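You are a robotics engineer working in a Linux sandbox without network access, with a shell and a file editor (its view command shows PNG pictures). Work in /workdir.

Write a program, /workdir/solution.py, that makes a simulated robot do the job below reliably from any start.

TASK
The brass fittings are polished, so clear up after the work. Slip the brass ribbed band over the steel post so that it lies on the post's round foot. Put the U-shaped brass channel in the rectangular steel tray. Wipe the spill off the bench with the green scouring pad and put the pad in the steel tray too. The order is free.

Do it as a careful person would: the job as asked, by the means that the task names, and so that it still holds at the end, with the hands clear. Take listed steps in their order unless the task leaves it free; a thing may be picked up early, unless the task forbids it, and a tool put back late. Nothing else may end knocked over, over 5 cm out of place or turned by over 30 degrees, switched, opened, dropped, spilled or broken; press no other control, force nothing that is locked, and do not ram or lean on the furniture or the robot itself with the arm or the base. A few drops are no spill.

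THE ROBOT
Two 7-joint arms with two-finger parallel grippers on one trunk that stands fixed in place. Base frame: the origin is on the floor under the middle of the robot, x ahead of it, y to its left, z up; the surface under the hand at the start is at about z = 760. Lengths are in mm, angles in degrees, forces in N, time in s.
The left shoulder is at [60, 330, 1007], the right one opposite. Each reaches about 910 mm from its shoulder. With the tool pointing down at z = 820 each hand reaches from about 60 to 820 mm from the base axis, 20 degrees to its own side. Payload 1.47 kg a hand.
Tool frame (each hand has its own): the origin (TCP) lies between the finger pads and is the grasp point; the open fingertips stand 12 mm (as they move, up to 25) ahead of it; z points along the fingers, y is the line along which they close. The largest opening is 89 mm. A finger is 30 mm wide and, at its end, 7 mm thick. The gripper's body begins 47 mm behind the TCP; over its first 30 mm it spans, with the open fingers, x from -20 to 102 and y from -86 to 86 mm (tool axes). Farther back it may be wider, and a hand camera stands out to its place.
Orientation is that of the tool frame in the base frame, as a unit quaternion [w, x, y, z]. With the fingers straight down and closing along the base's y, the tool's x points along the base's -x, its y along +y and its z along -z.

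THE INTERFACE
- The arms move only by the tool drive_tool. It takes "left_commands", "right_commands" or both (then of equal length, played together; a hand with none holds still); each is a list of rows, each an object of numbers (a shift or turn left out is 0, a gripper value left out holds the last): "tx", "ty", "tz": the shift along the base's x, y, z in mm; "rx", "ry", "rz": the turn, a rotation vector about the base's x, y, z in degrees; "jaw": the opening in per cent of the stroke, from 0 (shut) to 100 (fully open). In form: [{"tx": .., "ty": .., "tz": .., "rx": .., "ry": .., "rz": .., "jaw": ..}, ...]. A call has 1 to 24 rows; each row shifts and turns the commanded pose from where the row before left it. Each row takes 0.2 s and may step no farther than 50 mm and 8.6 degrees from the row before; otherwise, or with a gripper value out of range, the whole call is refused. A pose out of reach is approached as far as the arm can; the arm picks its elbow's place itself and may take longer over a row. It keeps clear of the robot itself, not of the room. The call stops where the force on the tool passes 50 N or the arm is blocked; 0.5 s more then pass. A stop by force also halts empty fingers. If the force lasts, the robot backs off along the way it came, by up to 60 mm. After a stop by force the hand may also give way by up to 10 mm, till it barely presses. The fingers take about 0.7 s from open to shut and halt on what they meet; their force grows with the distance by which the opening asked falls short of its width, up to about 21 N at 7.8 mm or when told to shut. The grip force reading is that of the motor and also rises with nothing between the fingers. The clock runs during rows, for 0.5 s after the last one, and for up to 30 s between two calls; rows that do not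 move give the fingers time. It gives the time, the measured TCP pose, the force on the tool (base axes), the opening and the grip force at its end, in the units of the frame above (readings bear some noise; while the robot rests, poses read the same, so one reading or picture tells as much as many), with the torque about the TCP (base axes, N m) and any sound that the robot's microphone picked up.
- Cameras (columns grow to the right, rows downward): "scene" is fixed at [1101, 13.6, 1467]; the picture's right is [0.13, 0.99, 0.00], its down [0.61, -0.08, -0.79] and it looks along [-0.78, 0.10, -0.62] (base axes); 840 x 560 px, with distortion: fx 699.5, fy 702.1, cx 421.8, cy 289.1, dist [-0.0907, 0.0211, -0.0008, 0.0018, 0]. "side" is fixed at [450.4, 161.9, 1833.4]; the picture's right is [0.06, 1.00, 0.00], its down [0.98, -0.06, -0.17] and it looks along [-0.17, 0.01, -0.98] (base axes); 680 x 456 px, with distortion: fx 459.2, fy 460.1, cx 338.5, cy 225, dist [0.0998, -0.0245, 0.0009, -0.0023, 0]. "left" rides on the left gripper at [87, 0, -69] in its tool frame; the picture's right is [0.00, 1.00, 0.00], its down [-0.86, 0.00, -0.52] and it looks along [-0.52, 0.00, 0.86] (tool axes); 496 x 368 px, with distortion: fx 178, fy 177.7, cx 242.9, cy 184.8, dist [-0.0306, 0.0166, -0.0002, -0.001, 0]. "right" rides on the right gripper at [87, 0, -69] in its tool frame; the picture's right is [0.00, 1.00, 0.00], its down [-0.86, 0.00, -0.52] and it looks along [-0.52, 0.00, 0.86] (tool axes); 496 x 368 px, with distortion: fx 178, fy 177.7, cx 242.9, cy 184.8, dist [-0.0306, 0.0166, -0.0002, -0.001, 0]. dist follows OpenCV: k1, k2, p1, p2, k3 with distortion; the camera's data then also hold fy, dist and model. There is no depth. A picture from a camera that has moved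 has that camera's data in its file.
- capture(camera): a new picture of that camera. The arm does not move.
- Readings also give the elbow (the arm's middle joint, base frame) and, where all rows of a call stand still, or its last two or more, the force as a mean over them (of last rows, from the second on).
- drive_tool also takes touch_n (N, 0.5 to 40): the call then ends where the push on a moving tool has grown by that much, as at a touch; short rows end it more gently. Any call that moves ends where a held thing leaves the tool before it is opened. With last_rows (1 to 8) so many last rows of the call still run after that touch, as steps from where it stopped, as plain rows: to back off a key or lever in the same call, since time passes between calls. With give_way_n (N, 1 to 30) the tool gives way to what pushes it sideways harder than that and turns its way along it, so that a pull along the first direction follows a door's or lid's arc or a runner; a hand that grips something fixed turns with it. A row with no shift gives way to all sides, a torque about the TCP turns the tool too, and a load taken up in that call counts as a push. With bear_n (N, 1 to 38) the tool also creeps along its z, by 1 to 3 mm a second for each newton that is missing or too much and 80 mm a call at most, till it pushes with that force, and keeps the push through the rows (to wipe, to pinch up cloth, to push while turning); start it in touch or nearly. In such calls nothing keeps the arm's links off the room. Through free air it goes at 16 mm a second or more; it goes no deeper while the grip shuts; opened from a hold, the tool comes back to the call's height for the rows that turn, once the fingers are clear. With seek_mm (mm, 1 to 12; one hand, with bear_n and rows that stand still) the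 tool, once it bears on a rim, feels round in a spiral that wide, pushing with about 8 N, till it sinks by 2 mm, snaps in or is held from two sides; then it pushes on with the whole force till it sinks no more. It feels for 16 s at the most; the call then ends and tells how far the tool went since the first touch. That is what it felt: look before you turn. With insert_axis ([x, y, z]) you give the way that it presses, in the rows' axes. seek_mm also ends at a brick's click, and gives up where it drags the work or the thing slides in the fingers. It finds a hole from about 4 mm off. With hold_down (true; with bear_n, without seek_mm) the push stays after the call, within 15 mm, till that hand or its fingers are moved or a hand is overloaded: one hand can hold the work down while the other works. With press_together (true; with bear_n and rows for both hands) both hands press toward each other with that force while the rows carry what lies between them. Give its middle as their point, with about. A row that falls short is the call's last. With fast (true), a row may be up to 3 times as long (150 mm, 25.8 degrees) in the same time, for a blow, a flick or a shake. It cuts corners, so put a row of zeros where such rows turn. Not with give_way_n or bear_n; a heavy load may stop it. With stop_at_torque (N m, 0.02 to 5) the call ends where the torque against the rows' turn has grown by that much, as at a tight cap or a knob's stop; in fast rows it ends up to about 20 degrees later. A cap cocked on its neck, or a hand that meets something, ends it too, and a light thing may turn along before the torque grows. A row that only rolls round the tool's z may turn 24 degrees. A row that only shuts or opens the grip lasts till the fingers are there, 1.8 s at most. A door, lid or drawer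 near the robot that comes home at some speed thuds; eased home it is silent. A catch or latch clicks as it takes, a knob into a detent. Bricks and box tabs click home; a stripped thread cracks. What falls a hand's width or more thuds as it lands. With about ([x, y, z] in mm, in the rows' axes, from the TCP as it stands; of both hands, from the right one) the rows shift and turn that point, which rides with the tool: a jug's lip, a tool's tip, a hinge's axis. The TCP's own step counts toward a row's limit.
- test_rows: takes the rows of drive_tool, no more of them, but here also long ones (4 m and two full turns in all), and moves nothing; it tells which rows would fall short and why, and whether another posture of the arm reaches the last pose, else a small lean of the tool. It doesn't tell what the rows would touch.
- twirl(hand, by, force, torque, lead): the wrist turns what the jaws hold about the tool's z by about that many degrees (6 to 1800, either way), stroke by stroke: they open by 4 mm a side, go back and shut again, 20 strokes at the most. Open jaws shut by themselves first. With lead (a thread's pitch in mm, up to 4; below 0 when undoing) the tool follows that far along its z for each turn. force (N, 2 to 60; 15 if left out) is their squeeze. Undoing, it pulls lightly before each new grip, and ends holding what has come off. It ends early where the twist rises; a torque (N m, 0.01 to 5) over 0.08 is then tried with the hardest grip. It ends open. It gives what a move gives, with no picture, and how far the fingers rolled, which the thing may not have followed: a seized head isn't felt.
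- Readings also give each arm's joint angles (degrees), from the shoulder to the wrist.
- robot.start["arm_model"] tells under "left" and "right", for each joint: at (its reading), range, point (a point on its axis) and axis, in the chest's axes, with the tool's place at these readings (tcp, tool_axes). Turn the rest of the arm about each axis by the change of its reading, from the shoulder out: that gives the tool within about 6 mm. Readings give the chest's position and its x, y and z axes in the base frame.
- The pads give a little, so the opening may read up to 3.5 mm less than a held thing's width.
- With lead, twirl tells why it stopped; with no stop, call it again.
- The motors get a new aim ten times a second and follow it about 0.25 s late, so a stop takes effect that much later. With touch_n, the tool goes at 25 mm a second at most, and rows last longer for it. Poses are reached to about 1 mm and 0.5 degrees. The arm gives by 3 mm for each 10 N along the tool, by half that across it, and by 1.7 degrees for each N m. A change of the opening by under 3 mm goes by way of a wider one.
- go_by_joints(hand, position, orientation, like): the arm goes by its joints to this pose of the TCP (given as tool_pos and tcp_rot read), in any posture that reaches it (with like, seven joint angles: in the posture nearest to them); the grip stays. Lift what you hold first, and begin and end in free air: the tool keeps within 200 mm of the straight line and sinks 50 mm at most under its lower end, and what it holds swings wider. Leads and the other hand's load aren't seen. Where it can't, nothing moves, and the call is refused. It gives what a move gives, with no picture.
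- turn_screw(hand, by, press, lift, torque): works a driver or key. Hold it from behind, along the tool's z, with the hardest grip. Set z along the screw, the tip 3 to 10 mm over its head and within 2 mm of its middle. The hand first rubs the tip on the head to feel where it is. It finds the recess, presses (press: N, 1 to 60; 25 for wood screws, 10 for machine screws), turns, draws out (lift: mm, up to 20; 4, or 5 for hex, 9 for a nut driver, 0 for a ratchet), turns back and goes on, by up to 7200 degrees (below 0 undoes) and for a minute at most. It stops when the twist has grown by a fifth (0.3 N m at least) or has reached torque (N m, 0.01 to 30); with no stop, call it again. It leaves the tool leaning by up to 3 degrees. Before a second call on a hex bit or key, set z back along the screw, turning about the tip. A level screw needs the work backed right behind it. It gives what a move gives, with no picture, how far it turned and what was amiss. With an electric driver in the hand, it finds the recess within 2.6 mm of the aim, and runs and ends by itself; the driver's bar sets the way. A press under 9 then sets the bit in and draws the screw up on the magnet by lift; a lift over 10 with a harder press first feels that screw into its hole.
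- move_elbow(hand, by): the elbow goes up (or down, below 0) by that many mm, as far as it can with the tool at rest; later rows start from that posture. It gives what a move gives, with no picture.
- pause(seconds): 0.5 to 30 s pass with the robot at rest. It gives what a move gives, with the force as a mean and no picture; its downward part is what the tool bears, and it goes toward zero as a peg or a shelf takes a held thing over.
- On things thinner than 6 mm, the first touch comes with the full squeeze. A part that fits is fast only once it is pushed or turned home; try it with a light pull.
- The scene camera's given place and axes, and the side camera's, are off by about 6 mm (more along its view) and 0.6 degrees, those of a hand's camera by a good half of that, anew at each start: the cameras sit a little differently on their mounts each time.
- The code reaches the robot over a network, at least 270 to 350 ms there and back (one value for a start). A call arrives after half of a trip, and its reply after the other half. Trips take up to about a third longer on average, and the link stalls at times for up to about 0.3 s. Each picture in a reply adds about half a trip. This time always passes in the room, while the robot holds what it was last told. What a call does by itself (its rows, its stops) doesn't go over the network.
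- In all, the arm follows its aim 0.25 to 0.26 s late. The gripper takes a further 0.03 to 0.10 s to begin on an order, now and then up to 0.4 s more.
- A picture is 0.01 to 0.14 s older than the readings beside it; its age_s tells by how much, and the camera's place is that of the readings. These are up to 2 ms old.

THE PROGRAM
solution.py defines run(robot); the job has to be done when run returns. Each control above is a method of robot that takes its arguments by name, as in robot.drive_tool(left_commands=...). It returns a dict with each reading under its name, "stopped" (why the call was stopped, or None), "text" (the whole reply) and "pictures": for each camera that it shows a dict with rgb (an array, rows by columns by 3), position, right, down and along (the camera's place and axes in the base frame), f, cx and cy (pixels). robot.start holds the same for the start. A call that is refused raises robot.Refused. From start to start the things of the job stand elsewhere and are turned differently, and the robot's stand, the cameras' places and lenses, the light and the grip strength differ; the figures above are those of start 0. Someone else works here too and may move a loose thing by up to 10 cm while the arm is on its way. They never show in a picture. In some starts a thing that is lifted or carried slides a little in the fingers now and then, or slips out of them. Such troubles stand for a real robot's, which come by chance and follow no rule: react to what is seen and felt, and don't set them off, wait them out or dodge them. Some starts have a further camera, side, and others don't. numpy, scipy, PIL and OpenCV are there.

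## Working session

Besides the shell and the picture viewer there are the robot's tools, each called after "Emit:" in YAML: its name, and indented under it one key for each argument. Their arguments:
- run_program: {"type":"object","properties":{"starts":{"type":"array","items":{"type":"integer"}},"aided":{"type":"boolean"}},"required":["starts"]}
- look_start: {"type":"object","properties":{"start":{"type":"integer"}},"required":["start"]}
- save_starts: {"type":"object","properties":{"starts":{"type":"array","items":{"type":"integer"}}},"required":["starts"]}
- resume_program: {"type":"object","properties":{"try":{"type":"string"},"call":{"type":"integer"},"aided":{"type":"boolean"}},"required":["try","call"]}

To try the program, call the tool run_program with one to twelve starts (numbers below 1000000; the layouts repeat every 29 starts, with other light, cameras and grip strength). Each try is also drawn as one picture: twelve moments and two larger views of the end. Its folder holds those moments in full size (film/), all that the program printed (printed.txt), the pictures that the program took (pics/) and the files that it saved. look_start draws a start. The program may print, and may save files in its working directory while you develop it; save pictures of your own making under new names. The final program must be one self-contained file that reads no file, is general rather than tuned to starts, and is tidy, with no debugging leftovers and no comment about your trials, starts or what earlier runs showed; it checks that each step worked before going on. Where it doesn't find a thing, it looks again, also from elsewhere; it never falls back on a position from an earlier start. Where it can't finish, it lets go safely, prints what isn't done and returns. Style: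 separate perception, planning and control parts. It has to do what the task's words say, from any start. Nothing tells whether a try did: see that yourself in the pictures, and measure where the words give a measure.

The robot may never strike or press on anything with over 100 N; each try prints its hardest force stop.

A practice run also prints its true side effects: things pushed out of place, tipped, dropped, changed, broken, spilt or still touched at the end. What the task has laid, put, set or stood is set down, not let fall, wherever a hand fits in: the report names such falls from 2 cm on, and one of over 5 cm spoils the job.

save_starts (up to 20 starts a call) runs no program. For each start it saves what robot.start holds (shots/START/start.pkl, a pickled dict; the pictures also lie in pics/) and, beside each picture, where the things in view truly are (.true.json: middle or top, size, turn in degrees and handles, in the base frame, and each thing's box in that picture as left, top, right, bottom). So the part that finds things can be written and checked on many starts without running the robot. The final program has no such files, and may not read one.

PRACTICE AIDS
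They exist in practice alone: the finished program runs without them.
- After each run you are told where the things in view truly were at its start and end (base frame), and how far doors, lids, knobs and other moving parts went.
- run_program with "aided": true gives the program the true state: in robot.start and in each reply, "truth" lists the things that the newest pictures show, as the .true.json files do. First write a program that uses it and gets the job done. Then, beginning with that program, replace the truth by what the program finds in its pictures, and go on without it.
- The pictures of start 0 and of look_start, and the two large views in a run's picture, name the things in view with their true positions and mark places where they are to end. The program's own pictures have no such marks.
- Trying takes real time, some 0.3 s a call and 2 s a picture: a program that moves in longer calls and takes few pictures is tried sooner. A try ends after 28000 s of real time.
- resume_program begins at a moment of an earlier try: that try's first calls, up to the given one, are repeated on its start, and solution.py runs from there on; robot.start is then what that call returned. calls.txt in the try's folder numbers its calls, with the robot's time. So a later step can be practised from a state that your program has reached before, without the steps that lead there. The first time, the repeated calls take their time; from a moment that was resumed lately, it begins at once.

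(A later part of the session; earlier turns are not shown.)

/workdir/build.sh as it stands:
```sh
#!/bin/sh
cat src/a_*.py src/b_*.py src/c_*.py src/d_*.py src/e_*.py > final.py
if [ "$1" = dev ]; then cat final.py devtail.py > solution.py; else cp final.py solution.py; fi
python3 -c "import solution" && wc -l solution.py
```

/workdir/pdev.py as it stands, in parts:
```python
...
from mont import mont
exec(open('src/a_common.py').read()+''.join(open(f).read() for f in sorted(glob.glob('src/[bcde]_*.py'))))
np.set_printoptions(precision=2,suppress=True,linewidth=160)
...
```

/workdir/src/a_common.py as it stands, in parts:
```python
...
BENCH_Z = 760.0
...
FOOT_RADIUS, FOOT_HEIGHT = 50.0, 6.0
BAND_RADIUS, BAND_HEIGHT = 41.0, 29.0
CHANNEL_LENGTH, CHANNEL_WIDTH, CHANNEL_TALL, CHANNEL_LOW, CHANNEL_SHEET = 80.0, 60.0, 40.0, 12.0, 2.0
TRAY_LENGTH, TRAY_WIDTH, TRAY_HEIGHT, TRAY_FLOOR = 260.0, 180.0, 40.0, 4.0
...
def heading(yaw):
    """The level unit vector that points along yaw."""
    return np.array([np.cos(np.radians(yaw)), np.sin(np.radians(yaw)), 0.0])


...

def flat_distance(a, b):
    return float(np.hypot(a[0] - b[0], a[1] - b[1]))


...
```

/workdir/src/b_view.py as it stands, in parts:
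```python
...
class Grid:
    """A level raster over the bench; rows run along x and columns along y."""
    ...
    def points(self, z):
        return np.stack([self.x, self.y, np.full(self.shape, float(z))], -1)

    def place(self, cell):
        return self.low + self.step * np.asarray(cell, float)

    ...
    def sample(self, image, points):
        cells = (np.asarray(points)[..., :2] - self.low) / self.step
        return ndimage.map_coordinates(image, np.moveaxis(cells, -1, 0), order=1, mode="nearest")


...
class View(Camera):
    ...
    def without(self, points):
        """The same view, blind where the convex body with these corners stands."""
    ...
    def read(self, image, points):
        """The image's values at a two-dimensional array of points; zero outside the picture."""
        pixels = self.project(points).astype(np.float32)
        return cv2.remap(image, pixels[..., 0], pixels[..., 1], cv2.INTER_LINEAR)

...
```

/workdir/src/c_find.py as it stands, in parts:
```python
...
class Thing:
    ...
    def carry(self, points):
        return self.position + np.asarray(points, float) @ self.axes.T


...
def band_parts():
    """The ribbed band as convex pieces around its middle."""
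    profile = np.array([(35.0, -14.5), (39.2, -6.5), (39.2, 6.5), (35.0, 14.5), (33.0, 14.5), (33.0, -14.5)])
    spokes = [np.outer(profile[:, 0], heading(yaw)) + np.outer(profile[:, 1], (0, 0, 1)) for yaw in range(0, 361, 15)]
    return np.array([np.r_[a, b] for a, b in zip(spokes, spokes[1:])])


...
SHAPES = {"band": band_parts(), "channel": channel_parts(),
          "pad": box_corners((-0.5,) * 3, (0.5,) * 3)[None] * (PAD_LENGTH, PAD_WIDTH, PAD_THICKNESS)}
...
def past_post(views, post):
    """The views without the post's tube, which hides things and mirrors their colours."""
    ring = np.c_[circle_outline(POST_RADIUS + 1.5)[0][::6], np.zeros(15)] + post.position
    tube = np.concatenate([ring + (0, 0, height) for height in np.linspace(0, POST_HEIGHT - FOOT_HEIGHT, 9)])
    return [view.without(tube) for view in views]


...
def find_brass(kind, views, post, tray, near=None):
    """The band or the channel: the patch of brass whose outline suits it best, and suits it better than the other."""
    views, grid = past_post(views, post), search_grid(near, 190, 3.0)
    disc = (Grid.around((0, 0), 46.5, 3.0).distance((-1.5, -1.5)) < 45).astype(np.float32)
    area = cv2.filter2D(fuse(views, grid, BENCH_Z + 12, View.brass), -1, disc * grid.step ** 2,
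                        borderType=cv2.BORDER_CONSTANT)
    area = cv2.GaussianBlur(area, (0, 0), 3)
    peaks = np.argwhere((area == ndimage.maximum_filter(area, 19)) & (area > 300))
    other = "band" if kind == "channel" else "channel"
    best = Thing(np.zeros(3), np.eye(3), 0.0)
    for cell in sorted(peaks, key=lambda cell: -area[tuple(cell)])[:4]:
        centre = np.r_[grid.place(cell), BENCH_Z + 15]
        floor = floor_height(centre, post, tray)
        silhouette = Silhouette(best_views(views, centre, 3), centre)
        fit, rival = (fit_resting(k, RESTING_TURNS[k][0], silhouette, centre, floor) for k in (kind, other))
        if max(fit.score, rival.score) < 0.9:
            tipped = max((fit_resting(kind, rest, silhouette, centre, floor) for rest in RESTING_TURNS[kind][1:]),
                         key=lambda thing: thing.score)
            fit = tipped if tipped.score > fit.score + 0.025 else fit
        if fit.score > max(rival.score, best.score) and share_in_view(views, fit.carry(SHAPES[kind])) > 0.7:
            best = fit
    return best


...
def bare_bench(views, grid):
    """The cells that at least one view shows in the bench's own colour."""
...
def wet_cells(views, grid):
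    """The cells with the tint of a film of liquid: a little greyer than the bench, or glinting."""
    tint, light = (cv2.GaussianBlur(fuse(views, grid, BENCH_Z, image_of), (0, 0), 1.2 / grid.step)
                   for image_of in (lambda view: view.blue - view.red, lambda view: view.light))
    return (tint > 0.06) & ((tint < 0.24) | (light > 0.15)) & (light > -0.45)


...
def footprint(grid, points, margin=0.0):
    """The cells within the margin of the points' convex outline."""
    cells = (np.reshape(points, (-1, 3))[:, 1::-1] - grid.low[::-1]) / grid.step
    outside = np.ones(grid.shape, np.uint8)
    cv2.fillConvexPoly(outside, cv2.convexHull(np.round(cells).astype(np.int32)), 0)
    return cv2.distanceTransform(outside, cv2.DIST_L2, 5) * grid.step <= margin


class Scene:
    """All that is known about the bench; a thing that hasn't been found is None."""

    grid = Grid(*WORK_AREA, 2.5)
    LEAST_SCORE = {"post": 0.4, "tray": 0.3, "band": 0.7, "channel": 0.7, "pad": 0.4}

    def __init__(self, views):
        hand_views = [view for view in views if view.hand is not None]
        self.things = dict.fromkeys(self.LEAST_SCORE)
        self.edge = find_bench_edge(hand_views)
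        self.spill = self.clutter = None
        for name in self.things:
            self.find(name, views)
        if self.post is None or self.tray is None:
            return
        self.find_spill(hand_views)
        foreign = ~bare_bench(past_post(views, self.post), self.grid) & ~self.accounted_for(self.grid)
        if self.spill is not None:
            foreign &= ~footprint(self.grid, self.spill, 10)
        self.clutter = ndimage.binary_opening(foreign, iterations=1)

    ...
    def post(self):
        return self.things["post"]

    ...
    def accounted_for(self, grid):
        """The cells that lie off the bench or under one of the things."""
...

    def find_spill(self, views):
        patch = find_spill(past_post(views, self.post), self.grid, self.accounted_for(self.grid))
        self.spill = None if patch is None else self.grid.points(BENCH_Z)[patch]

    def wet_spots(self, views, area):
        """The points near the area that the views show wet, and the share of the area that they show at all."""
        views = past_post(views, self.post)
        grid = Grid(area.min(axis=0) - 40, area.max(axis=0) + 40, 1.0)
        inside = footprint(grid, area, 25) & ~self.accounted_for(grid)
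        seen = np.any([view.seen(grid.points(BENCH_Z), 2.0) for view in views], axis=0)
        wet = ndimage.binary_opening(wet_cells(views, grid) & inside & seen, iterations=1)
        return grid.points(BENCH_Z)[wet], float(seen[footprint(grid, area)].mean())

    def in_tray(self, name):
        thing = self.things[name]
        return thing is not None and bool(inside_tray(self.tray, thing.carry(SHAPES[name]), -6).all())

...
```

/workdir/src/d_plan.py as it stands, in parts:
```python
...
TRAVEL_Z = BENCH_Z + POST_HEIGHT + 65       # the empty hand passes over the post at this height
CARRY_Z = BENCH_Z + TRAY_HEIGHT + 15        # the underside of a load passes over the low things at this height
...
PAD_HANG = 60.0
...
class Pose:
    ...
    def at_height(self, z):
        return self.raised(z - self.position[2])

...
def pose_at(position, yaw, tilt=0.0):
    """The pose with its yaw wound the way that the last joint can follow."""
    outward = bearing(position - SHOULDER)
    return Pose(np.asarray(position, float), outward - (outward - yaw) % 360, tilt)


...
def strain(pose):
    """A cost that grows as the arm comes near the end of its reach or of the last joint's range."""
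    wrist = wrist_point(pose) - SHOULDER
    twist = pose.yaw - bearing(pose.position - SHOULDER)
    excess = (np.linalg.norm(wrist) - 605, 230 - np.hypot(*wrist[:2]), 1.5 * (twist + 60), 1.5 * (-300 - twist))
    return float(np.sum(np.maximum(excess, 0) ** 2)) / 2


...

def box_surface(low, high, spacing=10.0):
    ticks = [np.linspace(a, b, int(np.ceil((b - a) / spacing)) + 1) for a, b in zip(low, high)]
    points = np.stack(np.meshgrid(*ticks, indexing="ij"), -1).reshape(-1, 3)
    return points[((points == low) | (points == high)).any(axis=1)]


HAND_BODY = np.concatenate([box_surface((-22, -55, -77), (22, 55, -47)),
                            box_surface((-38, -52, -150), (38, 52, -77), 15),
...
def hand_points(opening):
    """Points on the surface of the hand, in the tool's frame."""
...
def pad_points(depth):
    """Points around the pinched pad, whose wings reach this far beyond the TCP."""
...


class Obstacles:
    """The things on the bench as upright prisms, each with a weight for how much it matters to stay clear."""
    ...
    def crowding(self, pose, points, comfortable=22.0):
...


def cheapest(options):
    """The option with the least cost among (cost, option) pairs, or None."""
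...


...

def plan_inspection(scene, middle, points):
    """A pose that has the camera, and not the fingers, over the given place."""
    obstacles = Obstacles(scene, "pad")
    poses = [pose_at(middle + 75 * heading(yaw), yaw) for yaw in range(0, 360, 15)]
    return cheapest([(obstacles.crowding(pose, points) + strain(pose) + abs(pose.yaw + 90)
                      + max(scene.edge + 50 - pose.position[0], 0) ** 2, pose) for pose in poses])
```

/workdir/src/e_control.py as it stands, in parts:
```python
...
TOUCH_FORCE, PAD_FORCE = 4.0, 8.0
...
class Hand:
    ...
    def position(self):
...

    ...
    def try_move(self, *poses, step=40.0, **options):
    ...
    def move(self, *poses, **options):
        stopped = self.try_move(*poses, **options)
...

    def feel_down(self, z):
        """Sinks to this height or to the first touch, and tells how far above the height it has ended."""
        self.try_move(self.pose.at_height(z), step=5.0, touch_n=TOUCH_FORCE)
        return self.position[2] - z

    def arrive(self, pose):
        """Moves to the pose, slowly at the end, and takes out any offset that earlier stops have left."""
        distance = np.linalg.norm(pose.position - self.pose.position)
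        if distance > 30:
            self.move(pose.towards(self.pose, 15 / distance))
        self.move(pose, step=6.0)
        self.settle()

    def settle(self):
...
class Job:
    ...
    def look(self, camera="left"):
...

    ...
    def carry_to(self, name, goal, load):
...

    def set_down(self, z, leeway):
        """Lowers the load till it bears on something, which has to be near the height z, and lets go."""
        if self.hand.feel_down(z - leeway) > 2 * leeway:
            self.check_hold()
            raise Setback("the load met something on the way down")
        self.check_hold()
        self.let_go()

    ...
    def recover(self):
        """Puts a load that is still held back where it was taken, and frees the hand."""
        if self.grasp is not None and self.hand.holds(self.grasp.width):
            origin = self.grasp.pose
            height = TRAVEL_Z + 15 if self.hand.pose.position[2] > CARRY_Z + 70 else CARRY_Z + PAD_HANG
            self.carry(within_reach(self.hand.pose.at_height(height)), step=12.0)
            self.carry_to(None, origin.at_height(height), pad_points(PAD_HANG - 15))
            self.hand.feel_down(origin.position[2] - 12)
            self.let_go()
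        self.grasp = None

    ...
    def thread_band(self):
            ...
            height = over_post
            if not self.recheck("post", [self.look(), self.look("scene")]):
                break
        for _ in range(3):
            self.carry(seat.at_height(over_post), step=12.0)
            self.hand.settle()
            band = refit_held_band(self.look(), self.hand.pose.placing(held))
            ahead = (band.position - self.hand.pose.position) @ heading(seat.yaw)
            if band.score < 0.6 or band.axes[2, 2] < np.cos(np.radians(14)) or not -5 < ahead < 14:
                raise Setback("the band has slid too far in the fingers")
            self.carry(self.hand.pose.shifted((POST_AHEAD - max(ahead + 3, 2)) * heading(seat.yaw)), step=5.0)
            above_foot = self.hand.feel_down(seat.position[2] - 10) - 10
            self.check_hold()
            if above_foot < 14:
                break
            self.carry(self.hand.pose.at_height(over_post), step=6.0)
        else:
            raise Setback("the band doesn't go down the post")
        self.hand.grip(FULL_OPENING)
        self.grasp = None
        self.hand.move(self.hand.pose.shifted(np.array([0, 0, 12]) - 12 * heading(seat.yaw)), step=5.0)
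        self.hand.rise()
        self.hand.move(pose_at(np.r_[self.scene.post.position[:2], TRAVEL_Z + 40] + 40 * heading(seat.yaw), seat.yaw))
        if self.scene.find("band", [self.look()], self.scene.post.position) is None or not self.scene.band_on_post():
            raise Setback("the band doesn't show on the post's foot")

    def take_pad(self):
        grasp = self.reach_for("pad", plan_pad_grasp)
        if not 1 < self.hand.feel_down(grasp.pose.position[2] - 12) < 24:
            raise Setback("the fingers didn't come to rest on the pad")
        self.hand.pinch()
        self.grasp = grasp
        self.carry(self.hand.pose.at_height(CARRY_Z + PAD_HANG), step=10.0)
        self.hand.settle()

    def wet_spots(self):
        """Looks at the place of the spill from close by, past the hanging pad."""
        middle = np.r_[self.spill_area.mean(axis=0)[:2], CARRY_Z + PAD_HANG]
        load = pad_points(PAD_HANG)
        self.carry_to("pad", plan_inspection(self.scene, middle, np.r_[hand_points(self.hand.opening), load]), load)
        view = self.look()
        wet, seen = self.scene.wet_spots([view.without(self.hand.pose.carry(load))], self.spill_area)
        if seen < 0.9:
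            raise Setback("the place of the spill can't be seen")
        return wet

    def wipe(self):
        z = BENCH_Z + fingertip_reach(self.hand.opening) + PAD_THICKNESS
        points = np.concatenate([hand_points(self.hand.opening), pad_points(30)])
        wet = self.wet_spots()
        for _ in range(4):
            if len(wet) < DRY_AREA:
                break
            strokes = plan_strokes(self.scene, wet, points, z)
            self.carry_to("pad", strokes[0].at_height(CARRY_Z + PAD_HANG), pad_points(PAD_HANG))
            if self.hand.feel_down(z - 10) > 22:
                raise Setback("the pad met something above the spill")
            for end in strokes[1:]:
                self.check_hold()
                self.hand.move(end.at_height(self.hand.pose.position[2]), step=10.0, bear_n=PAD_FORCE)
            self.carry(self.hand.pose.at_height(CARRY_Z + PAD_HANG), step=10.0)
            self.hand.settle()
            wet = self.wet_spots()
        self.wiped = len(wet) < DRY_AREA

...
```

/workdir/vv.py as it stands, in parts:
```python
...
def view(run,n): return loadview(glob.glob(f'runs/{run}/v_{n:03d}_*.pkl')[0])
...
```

View /workdir/viz/a.png

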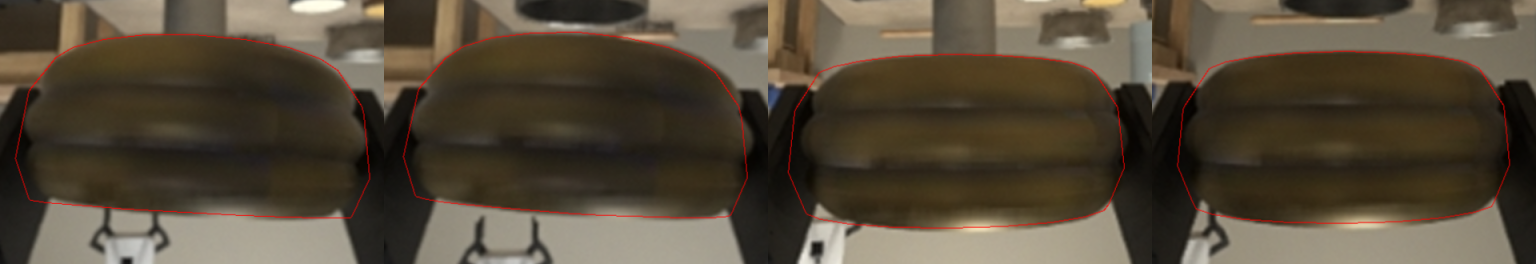

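```bash
cd /workdir; cat > ed.py <<'E'
def sub(f,a,b):
    f='src/'+f; s=open(f).read(); assert a in s,(f,a); open(f,'w').write(s.replace(a,b))
def between(f,a,b,new):
    f='src/'+f; s=open(f).read(); i=s.index(a); j=s.index(b,i) if b else len(s); open(f,'w').write(s[:i]+new+s[j:])
A,B,C,D,E='a_common.py','b_view.py','c_find.py','d_plan.py','e_control.py'
E
python3 - <<'E'
from ed import *
sub(A,"41.0, 29.0","40.5, 30.0")
sub(C,"[(35.0, -14.5), (39.2, -6.5), (39.2, 6.5), (35.0, 14.5), (33.0, 14.5), (33.0, -14.5)]","[(35.0, -15.0), (39.2, -6.5), (39.2, 6.5), (35.0, 15.0), (33.0, 15.0), (33.0, -15.0)]")
sub(C,"fit.carry(SHAPES[kind])) > 0.7","fit.carry(SHAPES[kind])) > 0.6")
sub(C,'''    def find_spill(self, views):
        patch = find_spill(past_post(views, self.post), self.grid, self.accounted_for(self.grid))
''','''    def of_bench(self, views):
        """The views without the post and the tray, whose steel has much the colour of a wet bench."""
        half = np.array([TRAY_LENGTH, TRAY_WIDTH]) / 2 + 5
        tray = self.tray.carry(box_surface((*-half, -TRAY_FLOOR), (*half, TRAY_HEIGHT), 30))
        return [view.without(tray) for view in past_post(views, self.post)]

    def find_spill(self, views):
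        patch = find_spill(self.of_bench(views), self.grid, self.accounted_for(self.grid))
''')
sub(C,"~bare_bench(past_post(views, self.post), self.grid)","~bare_bench(self.of_bench(views), self.grid)")
between(C,"    def wet_spots","    def in_tray",'''    def wet_spots(self, views, area):
        """The points in and around the area that the views show wet, and the share of it that they show at all."""
        views = self.of_bench(views)
        grid = Grid(area.min(axis=0) - SMEAR_REACH, area.max(axis=0) + SMEAR_REACH, 1.0)
        clutter = self.grid.sample(ndimage.binary_dilation(self.clutter, iterations=3).astype(np.float32),
                                   grid.points(BENCH_Z)) > 0
        around = footprint(grid, area, SMEAR_REACH) & ~self.accounted_for(grid) & (footprint(grid, area, 20) | ~clutter)
        seen = np.any([view.seen(grid.points(BENCH_Z), 2.0) for view in views], axis=0)
        wet = ndimage.binary_opening(wet_cells(views, grid) & around & seen, iterations=1)
        return grid.points(BENCH_Z)[wet], float(seen[around].mean())

''')
sub(C,"class Scene:","SMEAR_REACH = 60.0      # how far a wipe can push liquid beyond the spill\n\n\nclass Scene:")
s=open('src/'+D).read();i=s.index("def box_surface");j=s.index("HAND_BODY =");bs=s[i:j]
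sub(D,bs,"");sub(A,"def flat_distance",bs+"def flat_distance")
between(D,"def plan_inspection",None,'''def plan_inspection(scene, middle, points):
    """Two poses from which the camera, looking past the hanging pad, covers the bench around the given place."""
    obstacles = Obstacles(scene, "pad")
    pairs = [[pose_at(middle + ahead * heading(yaw), yaw) for ahead in (15, 115)] for yaw in range(0, 360, 15)]
    return cheapest([(sum(obstacles.crowding(pose, points) + strain(pose) + abs(pose.yaw + 90)
                          + max(scene.edge + 50 - pose.position[0], 0) ** 2 for pose in pair), pair) for pair in pairs])
''')
between(E,"    def feel_down","    def arrive",'''    def feel_down(self, z, beyond=0.0):
        """Sinks to the height z and a little beyond, or to the first touch, and tells how far above z it has ended."""
        near = self.pose.at_height(z + 9)
        if self.pose.position[2] <= near.position[2] or not self.try_move(near, step=5.0, touch_n=TOUCH_FORCE):
            self.settle()
            self.try_move(self.pose.at_height(z - beyond), step=1.5, touch_n=TOUCH_FORCE)
        return self.position[2] - z

''')
sub(E,"self.hand.feel_down(z - leeway) > 2 * leeway","self.hand.feel_down(z, leeway) > leeway")
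sub(E,"self.hand.feel_down(origin.position[2] - 12)","self.hand.feel_down(origin.position[2], 12)")
sub(E,"self.hand.feel_down(seat.position[2] - 10) - 10","self.hand.feel_down(seat.position[2], 10)")
sub(E,"if not 1 < self.hand.feel_down(grasp.pose.position[2] - 12) < 24:","if not -10 < self.hand.feel_down(grasp.pose.position[2], 12) < 12:")
sub(E,"self.hand.feel_down(z - 10) > 22","self.hand.feel_down(z, 10) > 12")
sub(E,"band.score < 0.6","band.score < 0.25")
sub(E,"""self.hand.move(pose_at(np.r_[self.scene.post.position[:2], TRAVEL_Z + 40] + 40 * heading(seat.yaw), seat.yaw))""","""self.hand.move(replace(before_post.at_height(TRAVEL_Z), tilt=0.0))""")
between(E,"        middle = np.r_[self.spill_area","        if seen < 0.9",'''        middle = np.r_[self.spill_area.mean(axis=0)[:2], CARRY_Z + PAD_HANG + 30]
        load, views = pad_points(PAD_HANG), []
        for pose in plan_inspection(self.scene, middle, np.r_[hand_points(self.hand.opening), load]):
            self.carry_to("pad", pose, load)
            views.append(self.look().without(self.hand.pose.carry(load * (1, 0.6, 1))))
        wet, seen = self.scene.wet_spots(views, self.spill_area)
''')
sub(E,"if seen < 0.9","if seen < 0.8")
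E
python3 t6.py | cut -c1-120; ./build.sh dev
```

```text
48 [ 0. -0.  0.  0.] err [-1.11 -0.    1.83] [ 2.92 -4.43 -0.11] 0.54 0.6
48 [-2.14  1.45  6.52  4.74] err [-1.14 -0.02  1.7 ] [ 2.88 -4.14  0.11] 0.52 0.8
48 [-2.81 -5.06 -3.12  0.21] err [-1.16 -0.02  1.78] [ 2.92 -4.33  0.04] 0.52 0.8
48 [-9.3  -0.88 -6.23 -3.66] err [-1.4   0.19  2.05] [ 2.77 -4.87  0.58] 0.51 0.6
51 [-0. -0.  0.  0.] err [-2.38 -0.    2.27] [ 2.55 -5.38 -0.12] 0.55 0.7
51 [-0.51  5.47 -3.33  1.76] err [0.52 0.07 3.03] [ 2.84 -9.42 -0.17] 0.56 0.6
51 [ 3.61  0.38 -3.72 -4.61] err [-2.36  0.16  2.32] [ 2.68 -5.48  0.34] 0.54 0.7
51 [-1.83  0.88 -5.05 -1.05] err [-0.63  0.04  3.08] [ 2.77 -8.88  0.12] 0.56 0.7
52 [-0.  0.  0.  0.] err [-0.79  0.    2.02] [ 0.08 -1.72 -0.  ] 0.58 0.6
52 [-2.62 -0.52  3.92  7.47] err [-1.07 -0.28  1.64] [ 0.22 -0.95  0.49] 0.55 0.6
52 [-5.04  6.06  6.73  3.91] err [-0.95  0.28  1.99] [ 0.19 -1.64  0.44] 0.56 0.6
52 [ 1.06 -1.26  7.29  9.8 ] err [-1.03 -0.33  0.68] [0.72 0.92 1.16] 0.53 0.5
56 [ 0.  0.  0. -0.] err [-0.63 -0.    1.28] [ 0.12 -1.94 -0.  ] 0.61 0.5
56 [-0.02  2.63 -6.44  1.98] err [-0.78  0.03  1.61] [ 0.05 -2.67 -0.22] 0.61 0.6
56 [ 1.72  2.78 -5.92 -3.31] err [-0.64 -0.06  1.7 ] [-0.08 -2.84  0.34] 0.61 0.6
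56 [-1.75 -4.68  8.7  -2.48] err [-0.69  0.24  0.87] [ 0.17 -1.09 -0.41] 0.59 0.7
1481 solution.py
```

Emit:
run_program:
  starts: [1,2,3,4]
  aided: true

```text
start 1: the program ran to its end; ended at 457 s after 198 calls; force stops 0; side effects: brass channel was let fall 3 cm into its place; picture: runs/008_start1/film.png
truly, at the start (base frame, mm): brass ribbed band middle [406.0, 499.0, 775.0], turned 8.0 degrees; ring post top [600.0, 40.0, 766.0], turned -90.0 degrees; brass channel middle [416.0, 335.0, 780.0], turned 59.0 degrees; steel tray middle [508.0, -196.0, 780.0], turned -178.0 degrees; scouring pad middle [720.0, 369.0, 765.0]; steel tray top [508.0, -196.0, 764.0], turned 92.0 degrees; ring post middle [600.0, 40.0, 843.0], turned -90.0 degrees
truly, at the end (base frame, mm): brass ribbed band middle [600.0, 41.0, 781.0], turned -2.0 degrees; ring post top [600.0, 40.0, 766.0], turned -90.0 degrees; brass channel middle [444.0, -161.0, 784.0], turned -2.0 degrees; steel tray middle [508.0, -196.0, 780.0], turned -178.0 degrees; scouring pad middle [551.0, -189.0, 772.0]; steel tray top [508.0, -196.0, 764.0], turned 92.0 degrees; stone chip middle [759.0, 410.0, 764.0], turned -166.0 degrees; stone chip middle [758.0, 344.0, 763.0], turned -125.0 degrees; stone chip middle [748.0, 265.0, 767.0], turned -33.0 degrees; stone chip middle [768.0, 282.0, 764.0], turned -17.0 degrees; sheet offcut middle [703.0, 652.0, 761.0], turned -90.0 degrees; stone chip middle [741.0, 628.0, 764.0], turned -32.0 degrees; stone chip middle [760.0, 230.0, 768.0], turned -59.0 degrees; stone chip middle [801.0, 308.0, 763.0], turned -40.0 degrees; stone chip middle [815.0, 364.0, 762.0], turned -72.0 degrees; angle iron middle [749.0, 191.0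, 777.0], turned 171.0 degrees
Setback: the load has slipped from the fingers
Setback: the hand isn't where it was sent
Setback: the hand has no room at the channel
The job is done.

start 2: the program ran to its end; ended at 327 s after 161 calls; force stops 0; side effects: none; picture: runs/008_start2/film.png
truly, at the start (base frame, mm): brass ribbed band middle [557.0, 228.0, 775.0], turned 66.0 degrees; ring post top [550.0, 90.0, 766.0], turned -90.0 degrees; brass channel middle [417.0, 319.0, 780.0], turned 89.0 degrees; steel tray middle [469.0, -164.0, 780.0], turned 146.0 degrees; scouring pad middle [670.0, 419.0, 765.0]; steel tray top [469.0, -164.0, 764.0], turned 56.0 degrees; ring post middle [550.0, 90.0, 843.0], turned -90.0 degrees; angle iron middle [699.0, 241.0, 777.0], turned 171.0 degrees; stone chip middle [698.0, 315.0, 767.0], turned -33.0 degrees; stone chip middle [710.0, 280.0, 768.0], turned -59.0 degrees; scrap plate middle [696.0, 158.0, 761.0], turned -90.0 degrees; stone chip middle [718.0, 332.0, 764.0], turned -17.0 degrees; rusty plate middle [696.0, 68.0, 761.0], turned -90.0 degrees
truly, at the end (base frame, mm): brass ribbed band middle [551.0, 90.0, 781.0], turned 52.0 degrees; ring post top [550.0, 90.0, 766.0], turned -90.0 degrees; brass channel middle [423.0, -130.0, 784.0], turned -34.0 degrees; steel tray middle [469.0, -164.0, 780.0], turned 146.0 degrees; scouring pad middle [504.0, -191.0, 770.0]; steel tray top [469.0, -164.0, 764.0], turned 56.0 degrees; stone chip middle [708.0, 394.0, 763.0], turned -125.0 degrees; stone chip middle [707.0, 463.0, 764.0], turned -177.0 degrees; stone chip middle [698.0, 315.0, 767.0], turned -33.0 degrees; stone chip middle [718.0, 332.0, 764.0], turned -17.0 degrees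; stone chip middle [710.0, 280.0, 768.0], turned -59.0 degrees; stone chip middle [751.0, 358.0, 763.0], turned -40.0 degrees; angle iron middle [699.0, 241.0, 777.0], turned 171.0 degrees; stone chip middle [765.0, 415.0, 762.0], turned -72.0 degrees; stone chip middle [745.0, 309.0, 763.0], turned 16.0 degrees; stone chip middle [767.0, 329.0, 763.0], turned -1.0 degrees
The job is done.

start 3: the program ran to its end; ended at 304 s after 153 calls; force stops 0; side effects: none; picture: runs/008_start3/film.png
truly, at the start (base frame, mm): brass ribbed band middle [517.0, 572.0, 775.0], turned -123.0 degrees; ring post top [500.0, 90.0, 766.0], turned -90.0 degrees; brass channel middle [515.0, 209.0, 780.0], turned 1.0 degrees; steel tray middle [420.0, -154.0, 780.0], turned -24.0 degrees; scouring pad middle [620.0, 419.0, 765.0]; steel tray top [420.0, -154.0, 764.0], turned -114.0 degrees; ring post middle [500.0, 90.0, 843.0], turned -90.0 degrees; rusty plate middle [646.0, 68.0, 761.0], turned -90.0 degrees; stone chip middle [659.0, 458.0, 765.0], turned -161.0 degrees; stone chip middle [658.0, 394.0, 763.0], turned -125.0 degrees; stone chip middle [648.0, 315.0, 767.0], turned -33.0 degrees; scrap plate middle [646.0, 158.0, 761.0], turned -90.0 degrees; stone chip middle [668.0, 332.0, 764.0], turned -17.0 degrees; stone chip middle [660.0, 280.0, 768.0], turned -59.0 degrees; stone chip middle [701.0, 358.0, 763.0], turned -40.0 degrees; stone chip middle [715.0, 415.0, 762.0], turned -72.0 degrees
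truly, at the end (base frame, mm): brass ribbed band middle [501.0, 90.0, 781.0], turned -133.0 degrees; ring post top [500.0, 90.0, 766.0], turned -90.0 degrees; brass channel middle [367.0, -128.0, 784.0], turned -25.0 degrees; steel tray middle [420.0, -154.0, 780.0], turned -24.0 degrees; scouring pad middle [465.0, -179.0, 771.0]; steel tray top [420.0, -154.0, 764.0], turned -114.0 degrees; stone chip middle [658.0, 394.0, 763.0], turned -125.0 degrees; stone chip middle [658.0, 461.0, 764.0], turned -173.0 degrees; stone chip middle [648.0, 315.0, 767.0], turned -33.0 degrees; stone chip middle [668.0, 332.0, 764.0], turned -17.0 degrees; stone chip middle [660.0, 280.0, 768.0], turned -59.0 degrees; stone chip middle [701.0, 358.0, 763.0], turned -40.0 degrees; stone chip middle [715.0, 415.0, 762.0], turned -72.0 degrees; stone chip middle [695.0, 309.0, 763.0], turned 16.0 degrees; angle iron middle [649.0, 241.0, 777.0], turned 171.0 degrees; stone chip middle [717.0, 329.0, 763.0], turned -1.0 degrees
The job is done.

start 4: the program ran to its end; ended at 300 s after 146 calls; force stops 0; side effects: none; picture: runs/008_start4/film.png
truly, at the start (base frame, mm): brass ribbed band middle [503.0, 472.0, 775.0], turned 74.0 degrees; ring post top [550.0, 40.0, 766.0], turned -90.0 degrees; brass channel middle [387.0, 313.0, 780.0], turned 16.0 degrees; steel tray middle [430.0, -163.0, 780.0], turned 171.0 degrees; scouring pad middle [670.0, 369.0, 765.0]; steel tray top [430.0, -163.0, 764.0], turned 81.0 degrees; ring post middle [550.0, 40.0, 843.0], turned -90.0 degrees; stone chip middle [709.0, 408.0, 765.0], turned -161.0 degrees; stone chip middle [667.0, 617.0, 763.0], turned 69.0 degrees; sheet offcut middle [653.0, 652.0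, 761.0], turned -90.0 degrees; stone chip middle [698.0, 265.0, 767.0], turned -33.0 degrees; stone chip middle [691.0, 628.0, 764.0], turned -32.0 degrees; stone chip middle [718.0, 282.0, 764.0], turned -17.0 degrees; rusty plate middle [696.0, 18.0, 761.0], turned -90.0 degrees; stone chip middle [765.0, 365.0, 762.0], turned -72.0 degrees; stone chip middle [751.0, 308.0, 763.0], turned -40.0 degrees
truly, at the end (base frame, mm): brass ribbed band middle [551.0, 42.0, 781.0], turned 68.0 degrees; ring post top [550.0, 40.0, 766.0], turned -90.0 degrees; brass channel middle [370.0, -149.0, 784.0], turned -10.0 degrees; steel tray middle [430.0, -163.0, 780.0], turned 171.0 degrees; scouring pad middle [486.0, -180.0, 772.0]; steel tray top [430.0, -163.0, 764.0], turned 81.0 degrees; stone chip middle [708.0, 410.0, 764.0], turned -168.0 degrees; stone chip middle [708.0, 344.0, 763.0], turned -125.0 degrees; stone chip middle [698.0, 265.0, 767.0], turned -33.0 degrees; stone chip middle [667.0, 617.0, 763.0], turned 69.0 degrees; stone chip middle [718.0, 282.0, 764.0], turned -17.0 degrees; sheet offcut middle [653.0, 652.0, 761.0], turned -90.0 degrees; stone chip middle [765.0, 365.0, 762.0], turned -72.0 degrees; stone chip middle [751.0, 308.0, 763.0], turned -40.0 degrees; stone chip middle [710.0, 230.0, 768.0], turned -59.0 degrees; stone chip middle [691.0, 628.0, 764.0], turned -32.0 degrees
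The job is done.
```

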